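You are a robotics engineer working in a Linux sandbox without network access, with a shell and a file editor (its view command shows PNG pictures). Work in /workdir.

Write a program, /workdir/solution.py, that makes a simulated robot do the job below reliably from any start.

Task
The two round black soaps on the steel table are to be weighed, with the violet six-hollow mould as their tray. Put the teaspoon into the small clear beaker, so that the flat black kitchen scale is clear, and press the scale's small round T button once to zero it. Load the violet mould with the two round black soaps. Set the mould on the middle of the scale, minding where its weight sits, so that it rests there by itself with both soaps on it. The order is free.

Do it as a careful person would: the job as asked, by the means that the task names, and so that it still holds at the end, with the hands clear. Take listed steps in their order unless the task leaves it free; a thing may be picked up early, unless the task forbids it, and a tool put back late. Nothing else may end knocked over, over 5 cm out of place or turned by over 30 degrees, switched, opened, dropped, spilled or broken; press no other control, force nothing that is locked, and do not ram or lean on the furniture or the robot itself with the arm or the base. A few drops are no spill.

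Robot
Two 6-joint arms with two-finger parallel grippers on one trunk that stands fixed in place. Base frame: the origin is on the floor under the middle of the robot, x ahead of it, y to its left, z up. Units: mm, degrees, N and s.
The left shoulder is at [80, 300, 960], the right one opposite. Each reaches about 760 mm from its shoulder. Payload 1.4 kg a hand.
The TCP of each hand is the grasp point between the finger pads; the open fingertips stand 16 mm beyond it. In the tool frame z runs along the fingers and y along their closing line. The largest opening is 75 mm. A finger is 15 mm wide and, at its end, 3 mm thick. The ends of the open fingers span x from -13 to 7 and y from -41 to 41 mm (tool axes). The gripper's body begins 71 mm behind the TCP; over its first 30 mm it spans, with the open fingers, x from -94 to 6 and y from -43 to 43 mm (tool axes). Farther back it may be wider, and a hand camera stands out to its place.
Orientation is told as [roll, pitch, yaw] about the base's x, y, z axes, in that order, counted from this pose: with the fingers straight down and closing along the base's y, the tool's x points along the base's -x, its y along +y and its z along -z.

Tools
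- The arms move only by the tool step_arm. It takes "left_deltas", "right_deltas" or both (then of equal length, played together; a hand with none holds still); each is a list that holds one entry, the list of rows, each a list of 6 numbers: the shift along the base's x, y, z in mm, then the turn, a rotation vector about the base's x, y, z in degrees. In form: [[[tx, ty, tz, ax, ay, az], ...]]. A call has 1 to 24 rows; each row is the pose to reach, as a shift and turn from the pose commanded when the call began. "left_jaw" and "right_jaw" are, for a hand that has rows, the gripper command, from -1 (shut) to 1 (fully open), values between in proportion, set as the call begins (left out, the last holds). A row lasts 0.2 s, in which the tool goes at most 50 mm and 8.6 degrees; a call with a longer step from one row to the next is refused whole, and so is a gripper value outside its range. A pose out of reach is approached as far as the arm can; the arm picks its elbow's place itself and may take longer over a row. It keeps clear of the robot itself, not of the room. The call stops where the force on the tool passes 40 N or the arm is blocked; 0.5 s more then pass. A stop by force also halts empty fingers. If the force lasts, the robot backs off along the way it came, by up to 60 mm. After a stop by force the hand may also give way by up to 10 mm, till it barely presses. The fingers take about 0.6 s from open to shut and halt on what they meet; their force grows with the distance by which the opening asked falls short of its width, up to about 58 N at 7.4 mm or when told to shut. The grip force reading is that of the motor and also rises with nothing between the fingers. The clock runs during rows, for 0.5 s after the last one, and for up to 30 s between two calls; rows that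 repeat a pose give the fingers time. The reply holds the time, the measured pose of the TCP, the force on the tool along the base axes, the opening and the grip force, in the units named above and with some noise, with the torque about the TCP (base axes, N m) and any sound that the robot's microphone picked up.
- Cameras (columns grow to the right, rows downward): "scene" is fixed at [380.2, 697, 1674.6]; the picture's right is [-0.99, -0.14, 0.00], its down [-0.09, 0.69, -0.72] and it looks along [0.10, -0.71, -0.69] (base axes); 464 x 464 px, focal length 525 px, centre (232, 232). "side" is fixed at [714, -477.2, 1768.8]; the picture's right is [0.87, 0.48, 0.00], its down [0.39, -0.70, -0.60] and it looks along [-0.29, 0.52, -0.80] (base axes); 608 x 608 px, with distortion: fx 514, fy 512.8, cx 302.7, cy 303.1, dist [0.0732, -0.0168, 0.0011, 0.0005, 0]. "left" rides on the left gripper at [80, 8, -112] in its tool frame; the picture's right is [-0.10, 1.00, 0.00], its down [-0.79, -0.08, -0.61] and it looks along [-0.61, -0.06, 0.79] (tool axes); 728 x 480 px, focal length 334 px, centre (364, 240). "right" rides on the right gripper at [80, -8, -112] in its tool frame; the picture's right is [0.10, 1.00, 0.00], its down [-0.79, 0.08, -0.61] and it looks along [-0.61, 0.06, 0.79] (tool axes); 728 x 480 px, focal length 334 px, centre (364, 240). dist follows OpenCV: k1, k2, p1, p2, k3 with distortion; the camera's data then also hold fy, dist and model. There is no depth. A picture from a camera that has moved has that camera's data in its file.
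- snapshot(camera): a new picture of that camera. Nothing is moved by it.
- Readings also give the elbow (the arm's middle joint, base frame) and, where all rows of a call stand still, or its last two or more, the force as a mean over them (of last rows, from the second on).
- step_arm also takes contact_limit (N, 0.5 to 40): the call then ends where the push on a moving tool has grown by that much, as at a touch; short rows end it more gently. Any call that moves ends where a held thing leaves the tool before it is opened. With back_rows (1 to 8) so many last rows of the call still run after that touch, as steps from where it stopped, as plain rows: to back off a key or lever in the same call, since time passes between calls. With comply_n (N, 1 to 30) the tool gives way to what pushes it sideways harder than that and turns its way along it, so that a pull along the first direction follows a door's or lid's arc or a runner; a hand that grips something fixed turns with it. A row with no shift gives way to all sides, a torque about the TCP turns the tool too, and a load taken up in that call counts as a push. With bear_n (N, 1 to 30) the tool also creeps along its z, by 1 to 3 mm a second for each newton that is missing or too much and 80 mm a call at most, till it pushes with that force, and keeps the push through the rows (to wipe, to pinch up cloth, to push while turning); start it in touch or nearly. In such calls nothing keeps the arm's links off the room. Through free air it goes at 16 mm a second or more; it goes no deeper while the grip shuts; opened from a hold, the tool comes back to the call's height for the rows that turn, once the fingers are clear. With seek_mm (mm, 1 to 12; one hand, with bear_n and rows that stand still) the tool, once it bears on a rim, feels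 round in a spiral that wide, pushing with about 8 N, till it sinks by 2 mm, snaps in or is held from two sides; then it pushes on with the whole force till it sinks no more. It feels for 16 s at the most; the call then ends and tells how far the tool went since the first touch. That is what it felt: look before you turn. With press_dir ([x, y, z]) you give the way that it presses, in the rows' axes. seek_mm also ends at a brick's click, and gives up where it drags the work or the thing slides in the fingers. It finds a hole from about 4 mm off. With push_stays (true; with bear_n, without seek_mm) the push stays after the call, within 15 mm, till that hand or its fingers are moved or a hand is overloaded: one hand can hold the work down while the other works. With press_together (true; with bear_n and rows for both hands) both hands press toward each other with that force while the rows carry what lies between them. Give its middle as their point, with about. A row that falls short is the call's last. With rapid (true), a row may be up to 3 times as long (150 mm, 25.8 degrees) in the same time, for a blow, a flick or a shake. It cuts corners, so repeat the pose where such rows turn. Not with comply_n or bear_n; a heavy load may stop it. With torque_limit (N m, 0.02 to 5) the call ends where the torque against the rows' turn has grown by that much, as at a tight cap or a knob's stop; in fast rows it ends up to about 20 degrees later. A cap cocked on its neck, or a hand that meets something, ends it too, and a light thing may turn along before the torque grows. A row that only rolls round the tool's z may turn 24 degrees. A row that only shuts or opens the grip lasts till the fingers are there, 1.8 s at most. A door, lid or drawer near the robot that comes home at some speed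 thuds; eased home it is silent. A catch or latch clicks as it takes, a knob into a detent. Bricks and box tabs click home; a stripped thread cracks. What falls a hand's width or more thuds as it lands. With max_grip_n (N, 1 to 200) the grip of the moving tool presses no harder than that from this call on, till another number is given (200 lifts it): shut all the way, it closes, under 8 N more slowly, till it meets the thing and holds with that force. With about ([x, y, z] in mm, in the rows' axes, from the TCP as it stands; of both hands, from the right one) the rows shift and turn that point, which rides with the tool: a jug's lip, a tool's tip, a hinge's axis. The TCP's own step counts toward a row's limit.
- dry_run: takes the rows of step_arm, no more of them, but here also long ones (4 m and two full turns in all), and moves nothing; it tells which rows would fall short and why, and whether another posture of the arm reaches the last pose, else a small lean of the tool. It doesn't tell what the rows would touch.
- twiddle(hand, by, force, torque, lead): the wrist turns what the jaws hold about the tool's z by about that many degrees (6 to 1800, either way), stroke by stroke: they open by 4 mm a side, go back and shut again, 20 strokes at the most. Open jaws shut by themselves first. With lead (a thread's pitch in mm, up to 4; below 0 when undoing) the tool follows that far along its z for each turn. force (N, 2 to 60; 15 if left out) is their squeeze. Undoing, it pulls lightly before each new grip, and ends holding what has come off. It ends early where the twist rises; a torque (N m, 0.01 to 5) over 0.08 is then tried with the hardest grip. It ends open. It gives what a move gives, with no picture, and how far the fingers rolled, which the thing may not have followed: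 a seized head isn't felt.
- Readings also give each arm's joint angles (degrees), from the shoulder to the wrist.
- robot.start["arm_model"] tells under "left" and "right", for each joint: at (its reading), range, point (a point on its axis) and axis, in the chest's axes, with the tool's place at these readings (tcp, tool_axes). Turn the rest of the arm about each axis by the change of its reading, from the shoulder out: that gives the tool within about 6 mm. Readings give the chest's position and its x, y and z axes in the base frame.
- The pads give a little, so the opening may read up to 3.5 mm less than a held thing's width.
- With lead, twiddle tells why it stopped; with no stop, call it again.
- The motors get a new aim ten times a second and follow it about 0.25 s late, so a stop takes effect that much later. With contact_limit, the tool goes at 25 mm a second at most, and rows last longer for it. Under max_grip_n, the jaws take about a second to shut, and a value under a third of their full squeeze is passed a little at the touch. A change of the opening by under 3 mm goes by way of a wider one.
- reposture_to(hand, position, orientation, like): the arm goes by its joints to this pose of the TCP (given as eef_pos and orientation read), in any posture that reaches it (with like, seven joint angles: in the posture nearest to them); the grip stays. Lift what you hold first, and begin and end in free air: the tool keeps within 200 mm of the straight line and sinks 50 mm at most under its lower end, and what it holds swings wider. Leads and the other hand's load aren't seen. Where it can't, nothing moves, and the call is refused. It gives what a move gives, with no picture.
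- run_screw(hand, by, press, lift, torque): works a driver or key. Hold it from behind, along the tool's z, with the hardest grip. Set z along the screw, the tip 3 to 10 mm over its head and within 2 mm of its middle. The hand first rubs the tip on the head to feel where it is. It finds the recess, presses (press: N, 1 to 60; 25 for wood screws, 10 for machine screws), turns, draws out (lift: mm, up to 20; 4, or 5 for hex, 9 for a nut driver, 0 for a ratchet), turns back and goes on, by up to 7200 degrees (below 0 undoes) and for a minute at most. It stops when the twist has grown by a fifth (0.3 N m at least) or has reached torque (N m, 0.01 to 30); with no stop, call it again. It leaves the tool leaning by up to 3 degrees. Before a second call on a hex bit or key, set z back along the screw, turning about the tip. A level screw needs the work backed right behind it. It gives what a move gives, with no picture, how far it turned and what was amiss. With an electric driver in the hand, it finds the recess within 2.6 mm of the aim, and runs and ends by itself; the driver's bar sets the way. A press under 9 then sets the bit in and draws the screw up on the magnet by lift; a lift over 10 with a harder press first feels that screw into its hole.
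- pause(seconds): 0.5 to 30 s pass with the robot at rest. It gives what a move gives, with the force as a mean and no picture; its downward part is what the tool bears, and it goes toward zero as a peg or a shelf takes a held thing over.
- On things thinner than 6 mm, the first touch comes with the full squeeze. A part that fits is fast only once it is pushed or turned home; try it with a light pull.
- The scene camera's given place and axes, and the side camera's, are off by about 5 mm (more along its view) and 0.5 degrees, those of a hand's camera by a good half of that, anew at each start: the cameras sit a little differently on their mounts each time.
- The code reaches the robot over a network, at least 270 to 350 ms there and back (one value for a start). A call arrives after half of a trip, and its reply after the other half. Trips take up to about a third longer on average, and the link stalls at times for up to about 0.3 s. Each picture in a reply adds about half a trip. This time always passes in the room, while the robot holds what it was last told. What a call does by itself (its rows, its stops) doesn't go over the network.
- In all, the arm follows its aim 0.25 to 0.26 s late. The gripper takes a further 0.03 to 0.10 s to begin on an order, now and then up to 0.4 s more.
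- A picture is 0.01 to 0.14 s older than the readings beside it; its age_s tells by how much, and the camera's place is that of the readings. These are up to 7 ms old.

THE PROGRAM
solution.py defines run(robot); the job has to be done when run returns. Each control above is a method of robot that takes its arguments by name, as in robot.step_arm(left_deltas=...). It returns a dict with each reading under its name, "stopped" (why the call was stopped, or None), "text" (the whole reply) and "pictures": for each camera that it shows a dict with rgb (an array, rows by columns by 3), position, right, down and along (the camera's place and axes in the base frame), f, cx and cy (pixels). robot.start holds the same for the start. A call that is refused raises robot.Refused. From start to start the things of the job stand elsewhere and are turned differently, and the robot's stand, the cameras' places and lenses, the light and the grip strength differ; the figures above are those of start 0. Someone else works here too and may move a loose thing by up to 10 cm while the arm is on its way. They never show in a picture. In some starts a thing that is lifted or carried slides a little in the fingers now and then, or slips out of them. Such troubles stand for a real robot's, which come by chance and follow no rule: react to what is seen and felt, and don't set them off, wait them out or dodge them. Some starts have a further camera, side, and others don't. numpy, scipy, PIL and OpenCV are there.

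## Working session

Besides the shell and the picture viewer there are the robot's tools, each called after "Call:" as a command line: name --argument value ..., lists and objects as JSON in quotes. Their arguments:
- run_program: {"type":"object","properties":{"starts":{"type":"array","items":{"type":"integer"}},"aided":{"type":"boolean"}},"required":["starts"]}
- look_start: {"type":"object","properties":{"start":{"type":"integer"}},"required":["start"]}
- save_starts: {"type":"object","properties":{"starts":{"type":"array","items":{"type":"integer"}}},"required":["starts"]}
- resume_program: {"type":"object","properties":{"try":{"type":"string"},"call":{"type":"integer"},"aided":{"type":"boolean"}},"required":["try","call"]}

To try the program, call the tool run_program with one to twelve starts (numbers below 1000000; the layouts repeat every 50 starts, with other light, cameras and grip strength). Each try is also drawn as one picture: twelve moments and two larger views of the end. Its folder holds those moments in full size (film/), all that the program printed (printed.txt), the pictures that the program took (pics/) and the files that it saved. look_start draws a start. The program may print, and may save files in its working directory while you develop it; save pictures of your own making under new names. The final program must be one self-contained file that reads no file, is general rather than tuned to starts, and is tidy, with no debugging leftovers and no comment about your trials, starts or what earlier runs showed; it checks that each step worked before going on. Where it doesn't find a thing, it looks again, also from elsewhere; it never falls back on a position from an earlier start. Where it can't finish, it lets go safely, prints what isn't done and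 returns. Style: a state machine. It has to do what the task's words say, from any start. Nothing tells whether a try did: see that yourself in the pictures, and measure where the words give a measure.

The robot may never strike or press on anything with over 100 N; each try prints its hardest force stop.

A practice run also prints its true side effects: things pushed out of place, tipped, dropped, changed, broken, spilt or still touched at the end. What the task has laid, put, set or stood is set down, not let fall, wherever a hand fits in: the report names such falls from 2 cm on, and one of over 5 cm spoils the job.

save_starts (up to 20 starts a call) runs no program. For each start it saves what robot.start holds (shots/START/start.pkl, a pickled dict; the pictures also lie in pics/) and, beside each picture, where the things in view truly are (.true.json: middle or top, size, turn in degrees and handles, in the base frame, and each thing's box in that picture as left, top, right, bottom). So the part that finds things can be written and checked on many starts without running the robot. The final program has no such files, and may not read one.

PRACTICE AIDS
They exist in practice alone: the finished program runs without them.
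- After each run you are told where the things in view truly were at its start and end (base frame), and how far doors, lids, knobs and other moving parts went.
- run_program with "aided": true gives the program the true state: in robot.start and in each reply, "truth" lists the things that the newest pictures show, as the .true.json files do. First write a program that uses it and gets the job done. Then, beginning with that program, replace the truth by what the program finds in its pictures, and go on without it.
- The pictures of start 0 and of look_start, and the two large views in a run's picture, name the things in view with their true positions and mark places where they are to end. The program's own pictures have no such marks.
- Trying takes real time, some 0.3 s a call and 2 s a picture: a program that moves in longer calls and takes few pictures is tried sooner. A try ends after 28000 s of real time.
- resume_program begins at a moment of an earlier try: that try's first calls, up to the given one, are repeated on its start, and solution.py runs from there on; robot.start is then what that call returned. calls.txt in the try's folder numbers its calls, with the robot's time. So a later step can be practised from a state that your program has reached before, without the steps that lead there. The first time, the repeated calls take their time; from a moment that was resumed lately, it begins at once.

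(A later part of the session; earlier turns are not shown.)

```bash
cd /workdir; ls; wc -l src/*; ls dev | head -100; ls -la /tmp/hang.pkl
```

```text
dev
log.txt
pics
runs
shots
solution.py
src
start0
  347 src/a_core.py
  289 src/b_view.py
  111 src/c_room.py
   88 src/d_things.py
  246 src/e_world.py
  257 src/f_plans.py
  482 src/g_job.py
 1820 total
_p.py
cache.py
calib.pkl
cam.py
d1.py
d2.py
d3.py
d4.py
d5.py
debug.py
disp.py
drops.py
e1.py
e2.py
e3.py
e4.py
e5.py
e6.py
ed.py
exp_back.py
exp_beaker.py
exp_btn.py
exp_drop.py
exp_grip.py
exp_head.py
f1.py
f2.py
f3.py
f4.py
f5.py
fin.py
final_040.py
fit0.py
hang.py
hang2.py
inject.py
kin.py
lg.sh
lib.py
lib0.py
m.png
m1.png
m2.png
mk.sh
mont.py
noside.py
p
show.py
slips.py
sm.py
spy.py
summ.py
t.py
t2.py
t3.py
t4.py
t5.py
t6.py
t7.py
t8.py
trace.py
z.py
zoom.py
-rw-r--r-- 1 agent agent 866194718 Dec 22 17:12 /tmp/hang.pkl
```

```bash
cd /workdir; cat src/e_world.py
```

```text
# ---------------------------------------------------------------- the world as it is believed to be

TABLE = 900.0
WORK_AREA = (np.array([590.0, 20, TABLE]), (220, 540))
Hold = namedtuple("Hold", "name frame origin")


class World:
    """Both arms, the cameras and the things.

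    Sets of things: known (its place is), faint (it shows only as a change in the overview),
    fallen (it may lie any way up) and as_fallen (no hand has laid it where it is)."""

    def __init__(self, robot):
        self.robot, self.belief = robot, Belief()
        self.belief.set("table", TABLE, [2.0])
        self.arms = {hand: Arm(robot, self.belief, hand) for hand in HANDS}
        self.fixed = {camera: None for camera in robot.start["pictures"] if camera not in HANDS}
        self.first, self.known, self.faint = None, set(), set()
        self.fallen, self.as_fallen = set(), set()
        self.looks = {name: KINDS[kind_of(name)] for name in THINGS}
        for hand, arm in self.arms.items():
            View(hand, robot.start["pictures"][hand], self.belief, arm).fit_fingers()

    def place(self, name):
        return place_of(self.belief, name)

    def height(self, name):
        return self.belief.get(name)[3]

    def put(self, name, T, sigma=4.0):
        """Believe a thing to rest at about this place and heading, level or propped up on another."""
        yaw, kind = heading(T[:3, 0]), kind_of(name)
        foot = footprint(kind) @ spin(2, yaw).T
        ground = self.ground(T[:3, 3] + foot, name)
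        rests = np.tile([ground[0], 0, 0], (5, 1))
        if np.ptp(ground) > 1:
            planes = np.c_[np.ones(len(foot)), np.radians(foot[:, :2])]
            middles = 0.2 * np.array([0 * X, X, -X, Y, -Y]) * SIZES[kind][:3] @ spin(2, yaw).T
            rests = np.array([linprog([1, *np.radians(middle[:2])], -planes, -ground, bounds=(None, None)).x
                              for middle in middles])
        doubt = 0.5 * np.ptp(rests, axis=0) + 0.3 * np.abs(rests[0, 1:]).max() + [0.4, 0.01, 0.01]
        turned = sigma if len(KINDS[kind].yaws) > 1 else 0.01
        self.belief.set(name, [*T[:2, 3], yaw, *rests[0]], [sigma, sigma, turned, *doubt])
        self.known.add(name)

    def over(self, name, points):
        """How far outside a thing's footprint the points lie; below 0 inside."""
        return gap_to(SIZES[kind_of(name)], apply(inverse(self.place(name)), points) * [1, 1, 0] - 999 * Z)

    def mould_touches_scale(self):
        if not {"mould", "scale"} <= self.known:
            return False
        return self.over("scale", apply(self.place("mould"), footprint("mould"))).min() < 0

    def clicks(self):
        return sum(arm.clicks for arm in self.arms.values())

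    def ground(self, points, name):
        """The height over the table at which a thing would rest at these points."""
        height = np.zeros(np.shape(points)[:-1])
        for support in {"scale": (), "beaker": (), "mould": ("scale",)}.get(name, ("scale", "mould")):
            if support in self.known:
                frame = self.place(support)
                top = self.height(support) + SIZES[support][3] - (points - frame[:3, 3])[..., :2] @ frame[:2, 2]
                height = np.where(self.over(support, points) < 0, top, height)
        return height

    def room(self, *skip):
        """What a hand has to keep clear of.

        Till the tall beaker is found it may stand anywhere, and a spoon that is not elsewhere may stick out of it."""
        held = {arm.held.name for arm in self.arms.values() if arm.held}
        solids = [(self.place(name), kind_of(name)) for name in sorted(self.known - set(skip))]
        if "spoon" not in self.known | held:
            solids += [(frame, "handle") for frame, kind in solids if kind == "beaker"]
        unseen = "beaker" not in self.known | set(skip) and not held
        return Room(self.belief.get("table")[0] + (SIZES["beaker"][3] if unseen else 0), solids)

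    def picture(self, camera):
        """A new picture, with the robot and what it holds masked out."""
        view = View(camera, self.robot.snapshot(camera=camera)["pictures"][camera], self.belief, self.arms.get(camera))
        for arm in self.arms.values():
            if arm is view.arm:
                view.hide_fingers()
            else:
                joints = np.c_[arm.chain.skeleton(arm.q), [55, 55, 45, 45]]
                links = [beads(a, b, 8) for a, b in zip(joints, joints[1:])]
                view.hide_balls(np.vstack(links + [moved_balls(arm.true_pose(), whole_hand(arm.width))]))
            if arm.held:
                view.hide(view.project(apply(arm.true_pose() @ arm.held.frame, body_balls(arm.held.name)[:, :3])))
        return view

    def track(self, view, name, **options):
        """Whether a thing shows where it is believed to be. If so, the belief learns from it."""
        frame, eye = self.place(name), view.camera()[:3, 3]
        in_front, outline = self.room(name, "beaker", "spoon"), []
        for edges in self.looks[name].outline(apply(inverse(frame), eye)):
            points = apply(frame, edges.points)
            rays = points[:, None] + unit(eye - points)[:, None] * np.arange(6, 200, 8)[:, None]
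            outline.append(edges.only(in_front.distance(rays).min(1) > 0))
        if view.fit_thing(name, outline, needed=self.looks[name].share, **options):
            return True
        return self.on_mould(name) and self.covered(view, name, frame[None, :3, 3])[0] > 0.85

    def overturned(self, name):
        return self.looks[name] is not KINDS[kind_of(name)]

    def on_mould(self, name):
        return name in SOAPS and "mould" in self.known and self.over("mould", self.place(name)[:3, 3]) < -22

    def covered(self, view, name, spots):
        """How much of the mould's violet is hidden where a soap would hide it at each of these spots."""
        mould, eye = self.place("mould"), view.camera()[:3, 3]
        points = spots[:, None] + np.vstack([ring(10 * Z, radius)[:-1:8] for radius in (9, 20)])
        rays = points - eye
        behind = eye + rays * ((apply(mould, 30 * Z) - eye) @ mould[:3, 2] / (rays @ mould[:3, 2]))[..., None]
        pixels = view.project(points)
        usable = view.sees(pixels) & (self.over("mould", behind) < -3)
        for other in self.known & set(SOAPS) - {name}:
            middle = self.place(other)[:3, 3] + 12 * Z
            usable &= np.linalg.norm(np.cross(unit(rays), middle - eye), axis=-1) > 38
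        black = usable & (view.sample(view.feature("violet"), pixels) < 1.1)
        return black.sum(1) / np.maximum(usable.sum(1), 12)

    def search_hollows(self, view, name):
        """Look for a soap that has sunk askew into the mould."""
        grid = np.stack(combinations(np.arange(-60, 61, 4), np.arange(-100, 101, 4), 30), 1)
        spots = apply(self.place("mould"), grid)
        shares = self.covered(view, name, spots)
        if shares.max() > 0.9:
            middle, spots = spots[shares.argmax()], spots[shares > 0.9]
            for _ in range(3):
                middle = spots[np.linalg.norm(spots - middle, axis=1) < 20].mean(0)
            self.put(name, pose(middle))
        return name in self.known

    def allowed(self, name, points, height):
        """Whether a thing can stand at these points, this high over the table."""
        free = np.abs(self.ground(points, name) - height) < 3.5
        if name == "spoon":
            free &= self.over("scale", points) < 15
        props = {"scale" if name == "mould" else "mould"} if name in self.fallen else set()
        for other in self.known - {name, "spoon"} - props:
            if -3 < height - self.height(other) < SIZES[kind_of(other)][3] - 3:
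                free &= self.over(other, points) > min(SIZES[kind_of(name)][:2]) - 14
        return free

    def candidates(self, view, name, centre, reach):
        """The best matches of a thing in a picture, each as (score, pose, looks).

        The area is searched in tiles, over each of which the line of sight changes little."""
        sides, found = [KINDS[kind_of(name)]], []
        if name in self.fallen and kind_of(name) in OVERTURNED:
            sides.append(OVERTURNED[kind_of(name)])
        tiles = np.ceil(np.multiply(reach, 3.5) / np.linalg.norm(view.camera()[:3, 3] - centre)).astype(int)
        half = np.divide(reach, tiles)
        sample = np.stack(combinations(*np.linspace(-half, half, 12).T, [0]), 1)
        for index in np.ndindex(*tiles):
            middle = np.r_[centre[:2] + (2 * np.array(index) + 1 - tiles) * half, TABLE]
            for height, kind in product(6 * np.unique((self.ground(middle + sample, name) / 6).round()), sides):
                grid, scores = view.scores(kind, middle + height * Z, half + 4)
                best = np.where(self.allowed(name, grid, height), scores.max(0), -1)
                i, j = np.unravel_index(best.argmax(), best.shape)
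                found.append((best[i, j], pose(grid[i, j], spin(2, kind.yaws[scores[:, i, j].argmax()])), kind))
        return sorted(found, key=lambda match: -match[0])

    def search(self, view, name, centre, reach):
        """Look for a thing anew in a part of the picture."""
        self.known.discard(name)
        for score, T, kind in self.candidates(view, name, centre, reach)[:3 + 3 * (name in self.fallen)]:
            if score > kind.score:
                self.looks[name] = kind
                self.put(name, T, 10.0)
                if self.track(view, name, reach=10 if view.arm else 5):
                    return True
                self.known.discard(name)
        return name in SOAPS and name in self.fallen and "mould" in self.known and self.search_hollows(view, name)

    def overview(self):
        """New pictures of the fixed cameras."""
        self.fixed = {camera: self.picture(camera) for camera in self.fixed}
        self.first = self.first or self.fixed
        return list(self.fixed.values())

    def change(self, points):
        """How much the overview has changed at these points since the first one, from 0 to 1; 0.3 where hidden."""
        total, count = 0.003, 0.01
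        for view, first in zip(self.fixed.values(), self.first.values()):
            step = view.feature("light") - first.feature("light")
            step = cv2.medianBlur(np.minimum(np.abs(step - np.median(step)) * 5, 1), 3)
            pixels = view.project(points)
            seen = view.sees(pixels) & first.sees(pixels)
            total, count = total + seen * view.sample(step, pixels, 0), count + seen
        return total / count

    def spoon_shows_in_beaker(self):
        """Whether something as large as the spoon's bowl has turned up low in the beaker."""
        middles = np.vstack([25 * Z, ring(25 * Z, 10)[:-1:12]])
        bowl = np.stack(combinations([-6, 0, 6], [-6, 0, 6], np.arange(-12, 13, 6)), 1)
        return self.change(self.place("beaker")[:3, 3] + middles[:, None] + bowl).mean(1).max() > 0.2

    def spot_spoon(self):
        """Look for the spoon beside the scale. On steel it is too faint to show but as a change of its shape."""
        centre, (half_x, half_y) = WORK_AREA
        grid = centre + np.moveaxis(np.mgrid[-half_x:half_x:2, -half_y:half_y:2, 2:3], 0, -1)[:, :, 0]
        grid[..., 2] += self.ground(grid, "spoon")
        change, yaws = self.change(grid).astype(np.float32), KINDS["spoon"].yaws
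        scores = np.ones((len(yaws), *change.shape), np.float32) * (self.over("scale", grid) > 0)
        for score, yaw in zip(scores, yaws):
            for stencil in spoon_stencils(yaw):
                score *= np.maximum(cv2.filter2D(change, -1, stencil), 0) ** 0.5
        k, i, j = np.unravel_index(scores.argmax(), scores.shape)
        if scores[k, i, j] > 0.25:
            self.put("spoon", pose(grid[i, j], spin(2, yaws[k])))
            self.faint.add("spoon")
            self.looks["spoon"] = KINDS["spoon"]
        return "spoon" in self.known

    def spot(self, name):
        """Whether a fixed camera shows a thing, where it was or elsewhere."""
        views = self.overview()
        if name in self.known and any([self.track(view, name) for view in views]):
            return True
        return any(self.search(view, name, *WORK_AREA) for view in views)

    def first_place(self, name):
        """Where the pictures of the start show a thing, which someone may have moved since."""
        here = self.place(name)[:3, 3]
        views = [View(camera, self.robot.start["pictures"][camera], self.belief) for camera in self.fixed]
        matches = [self.candidates(view, name, here, (110, 110))[0] for view in views]
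        score, T, kind = max(matches, key=lambda match: match[0])
        return T[:3, 3] if score > kind.score else here

    def check(self, view):
        """The known things that a picture shows in their places."""
        return {name for name in THINGS if name in self.known - self.faint and self.track(view, name)}

    def check_overview(self):
        return set().union(*(self.check(view) for view in self.overview()))

    def look(self, camera):
        view = self.picture(camera)
        return view, self.check(view)
```

```bash
cd /workdir; cat src/g_job.py
```

```text
# ---------------------------------------------------------------- moving, looking, taking and setting down

class Worker:
    """The skills that the job is made of."""

    def __init__(self, robot):
        self.world = World(robot)
        self.arms = list(self.world.arms.values())

    def other(self, arm):
        return self.arms[1 - self.arms.index(arm)]

    def balls(self, arm, width=0.0):
        balls = whole_hand(max(arm.width, width))
        return np.vstack([balls, moved_balls(arm.held.frame, body_balls(arm.held.name))]) if arm.held else balls

    def travel(self, arm, goal, opening=75):
        jaw = {} if arm.held else {"jaw": opening}
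        arm.go(route(arm, goal, self.world.room(), self.balls(arm, *jaw.values()), 25 if arm.held else 38), **jaw)
        self.check_hold(arm)

    def lift_off(self, arm):
        T = arm.true_pose()
        arm.go(arm.joints_for(np.array([arm.raised(T, height) for height in (12, 24, 36, HOVER)])))

    def park(self, arm):
        """Out of the way, at the same joint readings each time."""
        if not arm.parked:
            side = np.sign(arm.chain.base[1])
            q = arm.chain.joints(pose([290, 340 * side, TABLE + 165], hand_turn(10 * side, 12)))
            self.travel(arm, arm.true_pose(q))
            arm.parked = True

    def stand_back(self):
        for arm in self.arms:
            self.park(arm)

    def turn_to(self, arm, point, swing, distance):
        self.travel(arm, viewpoint(arm, point, self.world.room(), self.balls(arm, 75), swing, distance))

    def calibrate(self, arm):
        """Learn from a picture of the mould where this hand truly is."""
        world = self.world
        for swing in (0, 25, -25):
            self.park(self.other(arm))
            mould = world.place("mould")[:3, 3]
            self.turn_to(arm, mould + [0, 0.2 * (arm.chain.base[1] - mould[1]), 20], swing, 300)
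            view = world.picture(arm.hand)
            if world.spot("mould") and world.track(view, "mould", coarse=True):
                return
        raise Setback(f"the {arm.hand} hand does not see the mould")

    def lookouts(self, name):
        """Where to look for a thing: where it was, where the fixed cameras suggest, then all over the table."""
        world, views = self.world, self.world.first.values()
        if name in world.belief.part:
            last = world.place(name)[:3, 3]
            yield from ((last, 0), (last, -25 * np.sign(last[1])))
            self.stand_back()
            views = world.overview()
        matches = [world.candidates(view, name, *WORK_AREA)[0] for view in views]
        yield from ((T[:3, 3], 0) for _, T, _ in sorted(matches, key=lambda match: -match[0]))
        yield from ((np.array([x, y, TABLE]), 0) for y in (380, 220, 60, -100, -260, -420) for x in (480, 640))

    def look_for(self, name, point, swing):
        """Whether the nearer hand's camera finds a thing round this point."""
        arm = min(self.arms, key=lambda arm: np.linalg.norm(point - arm.chain.base))
        self.park(self.other(arm))
        self.turn_to(arm, point + SIZES[kind_of(name)][3] / 2 * Z, swing, 290)
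        view, seen = self.world.look(arm.hand)
        return name in seen or self.world.search(view, name, point, (170, 170))

    def find(self, name):
        """Look till a thing is found. The scale is not looked for while the mould hides it."""
        if name == "scale" and self.world.mould_touches_scale():
            return
        if not any(self.look_for(name, *lookout) for lookout in self.lookouts(name)):
            raise Setback(f"the {name} is not to be seen")

    def refresh(self, *names):
        """Make sure that these things are still where they were."""
        seen = self.world.check_overview()
        for name in names:
            if name not in seen:
                self.find(name)

    def confirm(self, arm, name):
        """Make sure with the hand's camera that a thing is where it was, give or take a nudge.

        From beside its rim the clear beaker hardly shows, so the fixed cameras help."""
        view, seen = self.world.look(arm.hand)
        if name == "beaker" and name not in seen:
            seen = self.world.check_overview()
        if name not in seen | self.world.faint:
            self.world.belief.loosen(name, [5, 5, 4 * (name not in SOAPS)])
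            if not self.world.track(view, name, reach=24):
                raise Setback(f"the {name} is not where it was", name)

    def check_hold(self, arm):
        if arm.held:
            name = arm.held.name
            narrowest, widest = HANDLING[kind_of(name)].widths
            if not narrowest <= arm.width <= widest:
                raise Setback(f"the {name} is not held well ({arm.width:.1f} mm)", name)

    def take(self, arm, name, grip, opening=None, hold=None):
        """Come over a thing, make sure of its place, go down and shut the fingers."""
        world, how = self.world, HANDLING[kind_of(name)]
        self.travel(arm, arm.raised(world.place(name) @ grip, HOVER), opening or how.opening)
        self.confirm(arm, name)
        if arm.margin(world.place(name) @ grip) < -1:
            raise Setback(f"the {name} lies out of reach for this grip")
        close = max(how.near, 60 - (grip @ arm.mount)[2, 3])
        arm.settle(arm.raised(world.place(name) @ grip, close), within=2.5)
        self.confirm(arm, name)
        goal = world.place(name) @ grip
        arm.settle(world.place(name) @ shifted(grip, how.near * Z))
        if name == "spoon":
            arm.move(shifted(goal, -3 * Z), 5, touching=True)
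            sinking = abs(goal[2, 1]) * (arm.width - 9) / 2
            arm.move(shifted(goal, -(5 + sinking) * Z), 5, touching=True, jaw=18, max_grip_n=how.squeeze)
        else:
            arm.move(goal, 8)
            arm.move(goal, 8, touching=True)
        miss = twist_between(arm.true_pose(), goal)
        if abs(miss[2]) > (9 if name == "spoon" else 6):
            raise Setback(f"the fingers do not get down round the {name}", name)
        arm.set_jaw(0, max_grip_n=how.squeeze)
        hold = grip if hold is None else hold
        hold = nudged(hold, np.r_[0, 0, -miss[2] * (name != "spoon"), 0, 0, 0])
        arm.held = Hold(name, inverse(hold), goal @ inverse(hold))
        world.known.discard(name)
        self.check_hold(arm)
        arm.load = (how.weight, arm.held.frame[:3, 3])

    def carry(self, arm, stops, clearance, checked=True):
        """Bring the held thing over each stop in turn, level and no higher than it has to be."""
        here, room = arm.true_pose()[:3, 3], self.world.room()
        corners = np.array([arm.held.origin, *stops]) @ inverse(arm.held.frame)
        rise = max(corners[-1, 2, 3] - here[2], 0)
        corners[0, :3, 3], corners[:, 2, 3] = here, here[2]
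        way = np.vstack([poses_between(a, b, 25) for a, b in zip(corners, corners[1:])])
        for lift in rise + np.arange(1, HANDLING[kind_of(arm.held.name)].climb + 2, 4):
            if room.gap(shifted(way, (lift + 2) * Z), self.balls(arm)).min() > 0:
                break
        for T, speed in zip(corners, [8] + [11] * len(stops)):
            arm.move(arm.raised(T, lift + clearance, 0), speed)
            if checked:
                self.check_hold(arm)

    def set_down(self, arm, goal):
        """Lower the held thing till it stands at the goal, let go and lift the hand off."""
        name, target = arm.held.name, goal @ inverse(arm.held.frame)
        arm.move(arm.raised(target, max(arm.true_pose()[2, 3] - target[2, 3], 12), 0), 8)
        arm.move(shifted(target, -1 * Z), 4, touching=True)
        arm.load = NO_LOAD
        arm.move(shifted(target, -2 * Z), 4, touching=True)
        self.let_go(arm, HANDLING[kind_of(name)].opening)
        self.world.put(name, goal)
        self.lift_off(arm)

    def put_back(self, arm):
        """Set the held thing down where it was taken. False if it has fallen out of the fingers."""
        name, frame, origin = arm.held
        strayed = length(twist_between(arm.true_pose() @ frame, origin))
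        if "left the tool" in str(arm.reply["stopped"]) or arm.width < 0.3:
            self.let_go(arm, HANDLING[kind_of(name)].opening)
            self.world.put(name, arm.true_pose() @ frame, 12.0)
            self.world.fallen.add(name)
            self.world.as_fallen.add(name)
            return False
        if strayed > 40:
            if name == "spoon":
                arm.go(route(arm, arm.raised(origin @ inverse(frame), 20), self.world.room(), self.balls(arm), 20))
            else:
                self.carry(arm, [origin], 15, checked=False)
        self.set_down(arm, origin)
        return True

    def let_go(self, arm, opening):
        arm.held, arm.load = None, NO_LOAD
        arm.set_jaw(opening)


# ---------------------------------------------------------------- the job

MOST_TRIES = 14


class Job(Worker):
    """The state machine. A state does one step, checks it and gives the next state."""

    def __init__(self, robot):
        super().__init__(robot)
        self.achieved, self.doubted, self.failed_grips = set(), set(), []
        self.tries, self.zeroing_click = Counter(), None
        self.beaker_home, self.mould_home, self.mould_spot = None, None, None

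    def mould_is_set(self):
        there = apply(inverse(self.world.place("scale")), self.world.place("mould")[:3, 3])
        return self.mould_spot is not None and np.linalg.norm((there - self.mould_spot)[:2]) < 14

    def beaker_in_the_way(self):
        return self.tries[self.make_room] < 5 and plan_beaker(self.world, self.beaker_home)

    def undone(self):
        """What is still to be done, in words, each with the state that does it, if any can."""
        if "survey" not in self.achieved:
            return [("the whole job: its things are not all found", self.survey)]
        for_spoon = self.clear_scale if "spoon" in self.world.known else self.seek_spoon
        steps = [("spoon in beaker" in self.achieved, "putting the spoon into the beaker: it does not show there",
                  None if "spoon off scale" in self.achieved else for_spoon),
                 (not stray_soaps(self.world), "loading the mould with both soaps", self.load_soap),
                 (self.zeroing_click == self.world.clicks(), "zeroing the scale", self.zero_scale),
                 (self.mould_is_set(), "setting the mould on the middle of the scale", self.set_mould),
                 ("inspection" in self.achieved, "the last check", self.inspect)]
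        return [(words, state) for done, words, state in steps if not done]

    def choose(self):
        return next((state for _, state in self.undone() if state), None)

    def rise(self):
        """The hands start below the table's top: bring them up in front of it."""
        for arm in self.arms:
            arm.move(pose(arm.reading[:3, 3] * [1, 1, 0] + (TABLE + 125) * Z, hand_turn(0, 12)), 30)
        return self.survey

    def survey(self):
        """Find the things, and how far off each hand's readings are."""
        self.stand_back()
        if not self.world.spot("mould"):
            self.find("mould")
        for arm, names in zip(self.arms, (("scale", "beaker"), SOAPS)):
            self.calibrate(arm)
            for name in names:
                self.find(name)
        self.beaker_home, self.mould_home = self.world.first_place("beaker"), self.world.place("mould")
        self.achieved.add("survey")
        return self.choose()

    def seek_spoon(self):
        """Look for the spoon on the scale from close by, then round it, and last in the beaker."""
        world = self.world
        world.faint.discard("spoon")
        middle = world.place("scale")[:3, 3]
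        last = world.place("spoon")[:3, 3] if "spoon" in world.belief.part else None
        near = last is not None and world.over("scale", last) < 15
        for point, swing in ((last if near else middle, 0), (middle, -25), (middle, 25)):
            if self.look_for("spoon", point, swing):
                return self.choose()
            if swing:
                self.stand_back()
                world.overview()
                if world.spot_spoon():
                    return self.choose()
        if last is None:
            raise Setback("the spoon is not to be seen")
        self.achieved.add("spoon off scale")
        if world.over("beaker", last) < 40 and world.spoon_shows_in_beaker():
            self.achieved.add("spoon in beaker")
        return self.choose()

    def make_room(self):
        """Set the beaker out of the way, no farther from its first place than it has to be."""
        arm, grip, goal = plan_beaker(self.world, self.beaker_home)
        self.park(self.other(arm))
        self.take(arm, "beaker", grip)
        self.carry(arm, [goal], 10)
        self.set_down(arm, goal)
        self.find("beaker")
        return self.choose()

    def clear_scale(self):
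        """Take the spoon, and either turn it on the scale for a better grip or bring it to the beaker."""
        world = self.world
        if self.beaker_in_the_way():
            return self.make_room
        plan = plan_spoon(world, self.failed_grips)
        if not plan:
            if world.over("scale", world.place("spoon")[:3, 3]) > 70:
                self.achieved.add("spoon off scale")
            raise Setback("no hand can get the spoon into the beaker from where it lies")
        arm, grip, opening, hold, spot = plan
        self.failed_grips.append(grip)
        self.park(self.other(arm))
        self.take(arm, "spoon", grip, opening, hold)
        arm.move(arm.raised(arm.true_pose(), 25), 10)
        self.check_hold(arm)
        if arm.width < 4.3:
            world.fallen.add("spoon")
            if spot is None:
                arm.held = rolled(arm.held, world.overturned("spoon"))
        if spot is None:
            return self.insert_spoon
        self.travel(arm, shifted(spot @ hold, 25 * Z))
        world.look(arm.hand)
        self.set_down(arm, spot)
        self.failed_grips.pop()
        world.known.discard("spoon")
        return self.seek_spoon

    def insert_spoon(self):
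        """Stand the held spoon in the beaker, bowl down."""
        world = self.world
        arm = next(arm for arm in self.arms if arm.held)
        above, inside = plan_insertion(world, arm)
        self.travel(arm, above)
        if not any(world.track(view, "beaker") for view in world.overview()):
            was = world.place("beaker")
            self.find("beaker")
            if np.linalg.norm((world.place("beaker") - was)[:2, 3]) > 8:
                return self.insert_spoon
            self.park(self.other(arm))
            above, inside = plan_insertion(world, arm)
            self.travel(arm, above)
        arm.settle(above, 10, within=2.5)
        self.check_hold(arm)
        arm.move(inside, 12)
        arm.move(inside, 12, touching=True)
        self.check_hold(arm)
        self.let_go(arm, 32)
        away = [8 * Z, 16 * Z, *np.linspace(18 * Z, 28 * Z - 55 * inside[:3, 2], 5)]
        world.put("spoon", world.place("beaker"))
        world.known.discard("spoon")
        arm.go(arm.joints_for(shifted(inside, np.array(away))))
        return self.check_beaker

    def check_beaker(self):
        """See that the spoon is in the beaker."""
        self.stand_back()
        self.world.overview()
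        self.find("beaker")
        if not self.world.spoon_shows_in_beaker():
            raise Setback("the spoon does not show in the beaker")
        self.achieved.add("spoon in beaker")
        return self.choose()

    def load_soap(self):
        """Lay one soap on the mould, so that the weight of both sits at its middle."""
        world = self.world
        self.refresh("mould", *SOAPS)
        spots = {name: soap_spot(world, name) for name in stray_soaps(world)}
        if not spots:
            return self.choose()
        name = min(spots, key=lambda name: spots[name][0] - world.place(name)[0, 3] / 100)
        world.as_fallen.discard(name)
        arm, grip, goal = plan_soap(world, name, spots[name][1])
        on_mould = inverse(world.place("mould")) @ goal
        self.park(self.other(arm))
        self.take(arm, name, grip)
        self.carry(arm, [goal], 18)
        self.confirm(arm, "mould")
        self.set_down(arm, world.place("mould") @ on_mould)
        world.belief.loosen("mould", [1.5, 1.5, 1])
        self.confirm(arm, name)
        return self.choose()

    def zero_scale(self):
        """Press the T button of the clear scale till it clicks."""
        world = self.world
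        self.refresh(*THINGS[:-1])
        if stray_soaps(world):
            return self.choose()
        if world.mould_touches_scale():
            return self.unload_scale
        arm, touch = plan_button(world)
        self.park(self.other(arm))
        self.travel(arm, arm.raised(world.place("scale") @ touch, HOVER), 40)
        self.confirm(arm, "scale")
        arm.settle(shifted(world.place("scale") @ touch, 20 * Z), within=2.5)
        self.confirm(arm, "scale")
        arm.set_jaw(0, max_grip_n=15)
        touch = world.place("scale") @ touch
        clicks = arm.clicks
        arm.settle(shifted(touch, 11 * Z))
        try:
            for depth in (11, 18):
                if arm.clicks == clicks:
                    arm.move(shifted(touch, -depth * Z), 6, touching=True)
            self.lift_off(arm)
        finally:
            if arm.clicks > clicks:
                self.zeroing_click = world.clicks()
        world.belief.loosen("scale", [2, 2, 1])
        if arm.clicks == clicks:
            raise Setback("the T button did not click", "scale")
        return self.choose()

    def move_mould(self, arm, grip, goal):
        """Carry the mould, with the soaps on it, to a goal on the scale or beside it."""
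        world = self.world
        from_scale = inverse(world.place("scale")) @ goal
        detour = way_past_button(world, arm, grip, goal)
        self.park(self.other(arm))
        self.take(arm, "mould", grip)
        self.mould_spot = None
        self.achieved.discard("inspection")
        riders = {name: inverse(arm.held.origin) @ world.place(name) for name in SOAPS}
        world.known -= set(SOAPS)
        weights = [HANDLING["mould"].weight] + [HANDLING["soap"].weight] * 2
        middle = np.average([10 * Z] + [T[:3, 3] + 12 * Z for T in riders.values()], 0, weights)
        arm.load = (sum(weights), apply(arm.held.frame, middle))
        self.carry(arm, [detour, goal], 26)
        world.check_overview()
        goal = world.place("scale") @ from_scale
        self.set_down(arm, goal)
        for name, T in riders.items():
            world.put(name, goal @ T)
        return from_scale[:3, 3]

    def unload_scale(self):
        """The T button was pressed by mishap: the mould has to come off for the scale to be zeroed anew."""
        self.move_mould(*plan_unloading(self.world, self.mould_home))
        self.find("mould")
        return self.choose()

    def set_mould(self):
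        """Set the loaded mould on the middle of the pan."""
        self.refresh(*THINGS[:-1])
        if stray_soaps(self.world):
            return self.choose()
        if self.beaker_in_the_way():
            return self.make_room
        self.mould_spot = self.move_mould(*plan_weighing(self.world))
        return self.inspect

    def inspect(self):
        """See that everything rests where it should, and draw the hands back."""
        for name in ("mould", *SOAPS, "beaker"):
            self.find(name)
        self.stand_back()
        if self.mould_is_set() and not stray_soaps(self.world):
            self.achieved.add("inspection")
        return self.choose()

    def clear_hands(self):
        """Put back what is held and draw the hands back."""
        for arm in self.arms:
            if arm.held:
                self.doubted.add(arm.held.name)
                if not self.put_back(arm):
                    self.doubted |= {"mould", "scale", *SOAPS}
            if arm.true_pose()[2, 3] < TABLE + 90:
                self.lift_off(arm)
        self.stand_back()

    def recover(self):
        """Start afresh with empty hands, and look again at what is in doubt."""
        self.clear_hands()
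        self.world.known -= self.doubted & {"spoon"}
        self.world.check_overview()
        doubted, self.doubted = self.doubted, set()
        for name in THINGS[:-1]:
            if name in doubted:
                self.find(name)
        return self.choose()

    def give_up(self):
        """Let go safely; no state follows."""
        try:
            self.clear_hands()
        except (Setback, self.world.robot.Refused):
            for arm in self.arms:
                self.let_go(arm, 75)

    def run(self):
        state = self.rise
        while state:
            self.tries[state] += 1
            try:
                state = state() if self.tries[state] <= MOST_TRIES else self.give_up()
            except (Setback, self.world.robot.Refused) as setback:
                print(f"{state.__name__}: {setback}")
                self.doubted.update(getattr(setback, "doubted", ()))
                state = self.recover
        print("\n".join("Not done: " + words for words, _ in self.undone()) or "Done.")


def run(robot):
    Job(robot).run()
```

```bash
cd /workdir; cat src/f_plans.py src/d_things.py
```

```text
# ---------------------------------------------------------------- plans
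# A grip is the hand's pose in the frame of the thing that it takes.

Handling = namedtuple("Handling", "opening squeeze widths near weight climb")
HANDLING = {"spoon": Handling(26, 15, (0.6, 11), 10, 0.25, 0), "soap": Handling(75, 30, (58, 68), 27, 0.9, 140),
            "mould": Handling(56, 200, (12, 27), 27, 1.2, 0), "beaker": Handling(26, 15, (0.5, 12), 25, 0.8, 20)}
HOVER = 50


def grounded(grips, width):
    """The grips at the height at which fingers that are this far apart touch the ground."""
    lowest = apply(grips, fingertip_balls(width)[:, :3])[..., 2].min(1) - 1.5
    return shifted(grips, -lowest[:, None] * Z)


def spoon_holds(overturned):
    """Ways to hold the spoon, their costs in firmness, how low it lies there (0 to 1), and which are on its handle.

    Fingers that lean to the side or close askew hardly catch the handle's low end."""
    along, flip, pitch, lean = combinations([-5, -20, -30, -40], [0, 180], np.linspace(-20, 55, 11), range(-20, 21, 10))
    holds = grounded(pinch(along[:, None] * X, spin(0, lean) @ hand_turn(flip, pitch), [0, 0, 12]), 9)
    low = np.interp(along, [-40, -30, -20, -5], [0, 0, 0, 0.2] if overturned else [1, 0.35, 0.1, 0])
    costs = 2 * low + 2 * (along > -10) + (1 + 2 * low) * (lean / 7) ** 2 + (np.maximum(pitch - 35, 0) / 6) ** 2
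    return holds, costs, low, along < -10


def rolled(hold, overturned):
    """The spoon is bent: once it has rolled onto its edge in leaning fingers, its bowl swings aside and up."""
    lean = np.degrees(np.arctan(hold.frame[1, 2] / hold.frame[1, 1]))
    if abs(lean) < 5 or overturned:
        raise Setback("the spoon has rolled in the fingers")
    pivot = apply(inverse(hold.frame), 12 * Z)
    swing = pinch(pivot, spin(2, -11 * np.sign(lean)) @ spin(1, -6), pivot)
    return hold._replace(frame=hold.frame @ swing, origin=hold.origin @ swing)


def spoon_drops(beaker, holds):
    """For each hold: hand poses with the spoon, bowl down, over the beaker and in it, and what each costs."""
    toward, lean, roll = combinations(np.arange(0, 360, 45), [0, 10, 20], np.arange(0, 360, 15))
    toward, lean, roll = (v[(lean > 0) | (toward == 0)] for v in (toward, lean, roll))
    R = spin(2, toward) @ spin(1, 90 - lean) @ spin(0, roll)
    inside = pinch(beaker + (7 + 40 * np.cos(np.radians(lean)))[:, None] * Z, R, [30, 0, 8]) @ holds[:, None]
    short_by = np.maximum(apply(holds, 12 * Z)[:, 0] + 40, 0) * 0.45
    above = pinch(beaker + 142 * Z, R, [48, 0, 8]) @ holds[:, None]
    return above, shifted(inside, short_by[:, None, None] * Z), (lean / 10) ** 2


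def insertions(world, arm, holds):
    above, inside, cost = spoon_drops(world.place("beaker")[:3, 3], holds)
    return above, inside, cost + strain(arm, world.room("spoon"), whole_hand(26), above, inside)


def plan_insertion(world, arm):
    """The poses of the hand that holds the spoon: over the beaker, and with the spoon standing in it."""
    above, inside, costs = (each[0] for each in insertions(world, arm, inverse(arm.held.frame)[None]))
    if not np.isfinite(costs.min()):
        raise Setback("the beaker is out of reach with this grip")
    return above[costs.argmin()], inside[costs.argmin()]


def relay_spots(world):
    """Poses in which the spoon may be laid down on the scale, clear of its edges and its button."""
    x, y, yaw = combinations(np.arange(-60, 61, 30), np.arange(-50, 51, 25), np.arange(0, 360, 15))
    spots = pose(np.c_[x, y, 0 * x + 18], spin(2, yaw))
    spine = apply(spots, np.linspace([-66, 0, 0], [58, 0, 0], 7))
    safe = (gap_to(SIZES["scale"], spine - 999 * Z) < -8) & (np.linalg.norm(spine - BUTTON, axis=-1) > 32)
    return world.place("scale") @ spots[safe.all(1)]


def plan_spoon(world, failed):
    """If it can be taken: the arm, its grip and opening, how it then holds the spoon, and where it lays it down.

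    The last is None if that hold gets it into the beaker. Fingers that close askew turn the spoon.
    Grips like those that have failed are less welcome."""
    holds, firmness, low, on_handle = spoon_holds(world.overturned("spoon"))
    arms, room, spots = list(world.arms.values()), world.room("spoon"), relay_spots(world)
    glass = Room(-np.inf, [(world.place("beaker"), "beaker")])

    def strains(poses, width):
        costs = np.stack([strain(arm, room, hand_balls(width), poses, shifted(poses, 25 * Z)) for arm in arms], -2)
        near = np.isfinite(costs).any(-2)
        gaps = np.full(near.shape, np.inf)
        gaps[near] = np.min([glass.gap(shifted(poses[near], up * Z), whole_hand(width)) for up in (0, 15, 30)], 0)
        return costs + np.maximum(18 - gaps[..., None, :], 0) ** 2 / 4

    finish = np.full((len(arms), len(holds)), np.inf)
    finish[:, on_handle] = [insertions(world, arm, holds[on_handle])[2].min(1) for arm in arms]
    onward, on_spots = finish, strains(spots[:, None] @ holds, 24)
    for _ in range(3):
        relaid = 12 + on_spots + (on_spots + firmness + onward).min((1, 2))[:, None, None]
        onward = np.minimum(finish, relaid.min(0))
    best = (np.inf,)
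    for skew in (0, -15, 15, -30, 30, -45, 45):
        opening = HANDLING["spoon"].opening + 10 * ("spoon" in world.faint) + 0.4 * abs(skew)
        grips = pose(R=spin(2, skew)) @ grounded(holds, opening)
        costs = strains(world.place("spoon") @ grips, opening) + firmness + (1 + 12 * low) * (skew / 13) ** 2
        costs += relaid.min(0) if skew else onward
        tips = apply(inverse(world.place("scale")) @ world.place("spoon") @ grips, fingertip_balls(opening)[:, :3])
        costs += 2 * np.maximum(16 - np.linalg.norm(tips - BUTTON, axis=-1).min(1), 0)
        for grip in failed:
            costs += 5 * (np.abs(grips - grip)[:, :3, :3].max((1, 2)) < 0.12)
        a, g = np.unravel_index(costs.argmin(), costs.shape)
        if costs[a, g] < best[0]:
            spot = None if not skew and finish[a, g] <= onward[a, g] else spots[relaid[:, a, g].argmin()]
            best = costs[a, g], arms[a], grips[g], opening, holds[g], spot
    return best[1:]


def on_tray(world, name):
    """Where a soap is in the mould's frame, with x pointing away from the robot."""
    mould = world.place("mould")
    return apply(inverse(mould @ facing_robot(mould)), world.place(name)[:3, 3])


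def stray_soaps(world):
    """The soaps that have not been laid near a crossing of the mould's middle rib, where two are in balance."""
    places = {name: on_tray(world, name) for name in SOAPS}
    return [name for name, (x, y, _) in places.items()
            if np.hypot(x - 10, abs(y) - 39.5) > 22 or name in world.as_fallen]


def soap_spot(world, name):
    """How well a soap can be placed on the mould's middle rib, beside the other one, and where."""
    mould = world.place("mould") @ facing_robot(world.place("mould"))
    other = SOAPS[1 - SOAPS.index(name)]
    there = on_tray(world, other)
    if not world.on_mould(other):
        there = np.array([10, np.copysign(39.5, there[1]), 30])
    spots = np.linspace([10, -79, 30], [10, 79, 30], 17)
    crowding = np.maximum(77 - np.linalg.norm((spots - there)[:, :2], axis=1), 0)
    costs = 10 * crowding + 0.4 * np.abs(spots[:, 1] + there[1]) + np.abs(np.abs(spots[:, 1]) - 39.5)
    return costs.min(), apply(mould, spots[costs.argmin()])


def plan_soap(world, name, spot):
    """The arm, its grip and the soap's pose on the spot."""
    turned, tilt = np.meshgrid(np.arange(-75, 76, 5), np.arange(15, 61, 5))
    room, frame, best = world.room(name), world.place(name), (np.inf,)
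    for arm in world.arms.values():
        ends = [pinch(16.5 * Z, hand_turn(heading(point - arm.chain.base) + turned, tilt), [-2, 0, 8])
                for point in (frame[:3, 3], spot)]
        ends = [frame @ pose(R=spin(2, -heading(frame[:3, 0]))) @ ends[0], shifted(ends[1], spot)]
        take, leave = (strain(arm, room, whole_hand(75), T, shifted(T, HOVER * Z)) + np.abs(turned) / 30 for T in ends)
        costs = take.min(1) + leave.min(1) + np.abs(tilt[:, 0] - 28) / 8
        k = costs.argmin()
        if costs[k] < best[0]:
            grip = inverse(frame) @ ends[0][k, take[k].argmin()]
            best = costs[k], arm, grip, ends[1][k, leave[k].argmin()] @ inverse(grip)
    if not np.isfinite(best[0]):
        raise Setback(f"no hand can bring {name} to the mould")
    return best[1:]


def facing_robot(mould):
    """The turn of the mould's frame, none or half, after which its x points away from the robot."""
    return pose(R=spin(2, 0 if mould[0, 0] > 0 else 180))


def crowding(mould, beakers):
    """By how much a beaker at each of these places lacks 12 mm of room beside the mould."""
    return np.maximum(12 + SIZES["beaker"][0] - gap_to(SIZES["mould"], apply(inverse(mould), beakers) - 999 * Z), 0)


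def plan_mould(world, goals, cost, *ignored):
    """The arm, its grip on a wall between two hollows and the best of these goals for the mould."""
    mould, balls, best = world.place("mould"), whole_hand(56), (np.inf,)
    wall, tilt = combinations([-39.5, 39.5], np.arange(40, 61, 5))
    grips = facing_robot(mould) @ pose(np.c_[0 * wall - 46.5, wall, 0 * wall + 25], hand_turn(0, tilt))
    goals = goals @ facing_robot(mould)
    take, leave = mould @ grips, goals @ grips[:, None]
    before, after = world.room("mould", "spoon", *ignored), world.room("mould", "spoon", *SOAPS, *ignored)
    for arm in world.arms.values():
        costs = cost + (np.abs(tilt - 48) / 5 + strain(arm, before, balls, take, shifted(take, HOVER * Z)))[:, None]
        costs += strain(arm, after, balls, leave, shifted(leave, 25 * Z))
        g, k = np.unravel_index(costs.argmin(), costs.shape)
        if costs[g, k] < best[0]:
            best = costs[g, k], arm, grips[g], goals[k]
    if not np.isfinite(best[0]):
        raise Setback("no hand can move the mould to its place")
    return best[1:]


def plan_weighing(world, beaker_stays=True):
    """The plan that brings the mould onto the middle of the pan."""
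    aside, yaw = combinations(np.arange(0, -31, -3), np.arange(0, 51, 5))
    goals = world.place("scale") @ pose(PAN + np.c_[0 * aside - 2, aside, 0 * aside], spin(2, yaw))
    cost, lack = np.abs(aside) * 0.7 + np.abs(yaw - 10) / 10, crowding(goals, world.place("beaker")[:3, 3])
    if beaker_stays:
        return plan_mould(world, goals, cost + 1.5 * lack + 99 * (lack > 12))
    return plan_mould(world, goals, cost + 0.2 * lack, "beaker", *SOAPS)


def plan_unloading(world, home):
    """The plan that brings the mould back to the table, near its home and clear of the scale."""
    x, y, yaw = combinations(np.arange(-40, 41, 20), np.arange(-20, 21, 10), np.arange(-20, 21, 10))
    goals = home @ facing_robot(home) @ pose(np.c_[x, y, 0 * x], spin(2, yaw))
    lack = np.maximum(15 - world.over("scale", apply(goals, footprint("mould"))).min(1), 0)
    lack += crowding(goals, world.place("beaker")[:3, 3])
    return plan_mould(world, goals, np.hypot(x, y) / 20 + np.abs(yaw) / 10 + 5 * lack)


def way_past_button(world, arm, grip, goal):
    """A pose by way of which the mould gets to the goal, as little over the T button as the arm's reach allows."""
    begin, scale = world.place("mould"), world.place("scale")
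    ahead = np.arange(0, 71, 10)
    stops = shifted(poses_between(begin, goal, 6)[1:-1, None], ahead[:, None] * scale[:3, 0])
    costs = ahead / 40 + strain(arm, world.room("mould", *SOAPS), whole_hand(20), shifted(stops @ grip, 40 * Z))
    for index in np.ndindex(costs.shape):
        way = np.vstack([poses_between(begin, stops[index], 12), poses_between(stops[index], goal, 12)])
        beside = gap_to(SIZES["mould"], apply(inverse(way), apply(scale, BUTTON)) - 999 * Z)
        costs[index] += np.clip(10 - beside, 0, 15).mean() + crowding(way, world.place("beaker")[:3, 3]).max()
    return stops[np.unravel_index(costs.argmin(), costs.shape)]


def beaker_spot(world, home):
    """A better pose, near its home, for a beaker that is in the way of the mould or of a fallen spoon, else None."""
    beaker = world.place("beaker")
    shifts = np.vstack([0 * Z] + [ring(home - beaker[:3, 3], radius)[:-1:4] * [1, 1, 0] for radius in range(0, 39, 4)])
    spots = beaker[:3, 3] + shifts
    costs = 0.2 * np.linalg.norm(shifts, axis=1) + 0.5 * np.maximum(spots[:, 0] - max(home[0], 640), 0)
    costs += 3 * crowding(plan_weighing(world, beaker_stays=False)[2], spots)
    costs += 3 * np.maximum(45 - world.over("scale", spots), 0)
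    if "spoon" in world.known & world.fallen:
        costs += np.maximum(110 - np.linalg.norm((spots - world.place("spoon")[:3, 3])[:, :2], axis=1), 0)
    return shifted(beaker, shifts[costs.argmin()]) if costs.min() < costs[0] - 18 else None


def plan_beaker(world, home):
    """For a beaker that is in the way and can be moved: the arm, its grip on the rim and the beaker's new pose."""
    side, turned, tilt = combinations([-1, 1], np.arange(-60, 61, 10), np.arange(10, 61, 5))
    frame, goal, best = world.place("beaker"), beaker_spot(world, home), (np.inf,)
    for arm in world.arms.values() if goal is not None else ():
        toward = heading(frame[:3, 3] - arm.chain.base) - heading(frame[:3, 0]) + turned
        grips = pinch(spin(2, toward) @ Y * 33.5 * side[:, None] + 84 * Z, hand_turn(toward, tilt), [-2, 0, 8])
        costs = np.abs(turned) / 30 + tilt / 8 + strain(
            arm, world.room("beaker"), whole_hand(26), frame @ grips, shifted(frame @ grips, 20 * Z), goal @ grips)
        if costs.min() < best[0]:
            best = costs.min(), arm, grips[costs.argmin()], goal
    return best[1:]


def plan_button(world):
    """The arm, and the pose in the scale's frame in which its shut fingertips touch the T button."""
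    turned, tilt = combinations(np.arange(-45, 46, 15), np.arange(10, 51, 5))
    scale, best = world.place("scale"), (np.inf,)
    for arm in world.arms.values():
        toward = heading(apply(scale, BUTTON) - arm.chain.base) - heading(scale[:3, 0]) + turned
        touches = pinch(BUTTON, hand_turn(toward, tilt), [5, 0, 16])
        T = scale @ touches
        costs = np.abs(turned) / 30 + tilt / 5 + strain(arm, world.room(), hand_balls(0), T, shifted(T, HOVER * Z))
        if costs.min() < best[0]:
            best = costs.min(), arm, touches[costs.argmin()]
    if not np.isfinite(best[0]):
        raise Setback("no hand reaches the T button")
    return best[1:]


# ---------------------------------------------------------------- what the things look like
# Each outline is in the thing's frame and depends on where the eye is in that frame.

HOLLOWS = [(x, y) for x in (-40.5, 40.5) for y in (-79, 0, 79)]
MOULD_EDGES = [Edges.chain(rounded_box([0, 0, 30], 86, 125.5, 12), None, "violet", 6)] + [
    Edges.chain(ring([x, y, 30], 33)[::-1], None, "violet", 7) for x, y in HOLLOWS]
SCALE_RIM = Edges.chain(rounded_box([0, 0, 18], 110, 85, 20), None, "black", 5, slack=0.4)
SCALE_DISPLAY = Edges.chain(rounded_box([-86.5, 0, 18], 12.5, 31, 1), None, "green", 3, weight=2.0)
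BEAKER_EDGES = [Edges.chain(ring([0, 0, z], r), None, "dark", 3.5, ridge=True, slack=0.8)
                for r, z in ((34.8, 95), (24, 0.5))]

#                         along, half width, height
SPOON_SHAPE = np.array([[-69, 3.0, 3], [-65, 4.6, 3], [-55, 4.8, 3], [-40, 4.3, 3.5], [-30, 3.9, 5], [0, 2.8, 10],
                        [18, 2.5, 13], [25, 4, 11], [32, 11, 10], [40, 14, 9.5], [48, 14.5, 9], [58, 12.5, 8],
                        [66, 7.5, 7], [70, 2, 7]])
OVERTURNED_SPOON_SHAPE = np.c_[SPOON_SHAPE[:, :2], 16 - SPOON_SHAPE @ [0.07, 0, 1]]


def mould_outline(eye):
    return MOULD_EDGES


def scale_outline(eye):
    return [SCALE_RIM.only(((eye - SCALE_RIM.points) * SCALE_RIM.normals).sum(1) < 10), SCALE_DISPLAY]


def beaker_outline(eye):
    return BEAKER_EDGES


def soap_outline(eye):
    """The far top edge and the flanks; on the near side the soap merges with its mirror image."""
    toward = heading(eye)
    aside = np.degrees(np.arccos(32.3 / max(np.hypot(*eye[:2]), 33)))
    outline = [Edges.chain(ring([0, 0, 21], 31.7, toward + aside, toward + 360 - aside), None, "black", 2.5, slack=1.2)]
    for angle in (toward - aside, toward + aside):
        out = spin(2, angle) @ X
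        outline.append(Edges.chain([32.3 * out + 2 * Z, 32.3 * out + 20 * Z], out, "black", 3, slack=0.6))
    return outline


def spoon_outline(eye, shape=SPOON_SHAPE):
    rim = np.vstack([shape * [1, -1, 1], shape[::-1]])
    return [Edges.chain(rim, None, "light", 3, slack=0.6 + 1.5 * (1 - unit(eye)[2]) ** 2)]


def spoon_stencils(yaw):
    """For the bowl and the handle: weights on a 2 mm grid, above 0 on the spoon and below 0 round it."""
    along, across = np.tensordot(spin(2, -yaw)[:2, :2], 2 * np.mgrid[-44:45, -44:45], 1)
    outside = np.hypot(np.maximum(np.abs(across) - np.interp(along, *SPOON_SHAPE.T[:2]), 0),
                       np.maximum(np.abs(along) - 70, 0))
    for part in (along > 22, along < 22):
        on, around = part & (outside < 2), part & (outside > 7) & (outside < 15)
        yield on / on.sum() - 1.5 * around / around.sum()


Kind = namedtuple("Kind", "outline yaws cell score share mark", defaults=[None])
KINDS = {"mould": Kind(mould_outline, np.arange(-90, 90, 3), 3.0, 0.35, 0.5),
         "scale": Kind(scale_outline, np.arange(-180, 180, 4), 3.0, 0.45, 0.55),
         "beaker": Kind(beaker_outline, [0], 1.5, 0.33, 0.45),
         "soap": Kind(soap_outline, [0], 2.0, 0.55, 0.6, ("orange", 21, 22)),
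         "spoon": Kind(spoon_outline, np.arange(-180, 180, 4), 1.5, 0.5, 0.45)}
OVERTURNED = {"soap": KINDS["soap"]._replace(mark=None),
              "spoon": KINDS["spoon"]._replace(outline=partial(spoon_outline, shape=OVERTURNED_SPOON_SHAPE))}
SOAPS = ("soap 1", "soap 2")
THINGS = ("mould", "scale", *SOAPS, "beaker", "spoon")
PAN = np.array([18.0, 0, 18])
BUTTON = np.array([-86.0, -55, 21])


def kind_of(name):
    return name.split()[0]


def footprint(kind):
    """Points round and under a thing's foot, in its frame."""
    half_x, half_y, radius, _ = SIZES[kind]
    rim = Edges.chain(rounded_box([0, 0, 0], half_x, half_y, radius), None, None, 10).points
    return np.vstack([rim * share for share in (1, 0.8, 0.6, 0.4, 0.2)])


def body_balls(name):
    """Points round the foot and the top of a thing, in its frame."""
    half_x, half_y, radius, height = SIZES[kind_of(name)]
    foot = Edges.chain(rounded_box([0, 0, 0], half_x, half_y, radius), None, None, 16).points
    return np.pad(np.vstack([foot, foot + height * Z]), ((0, 0), (0, 1)))
```

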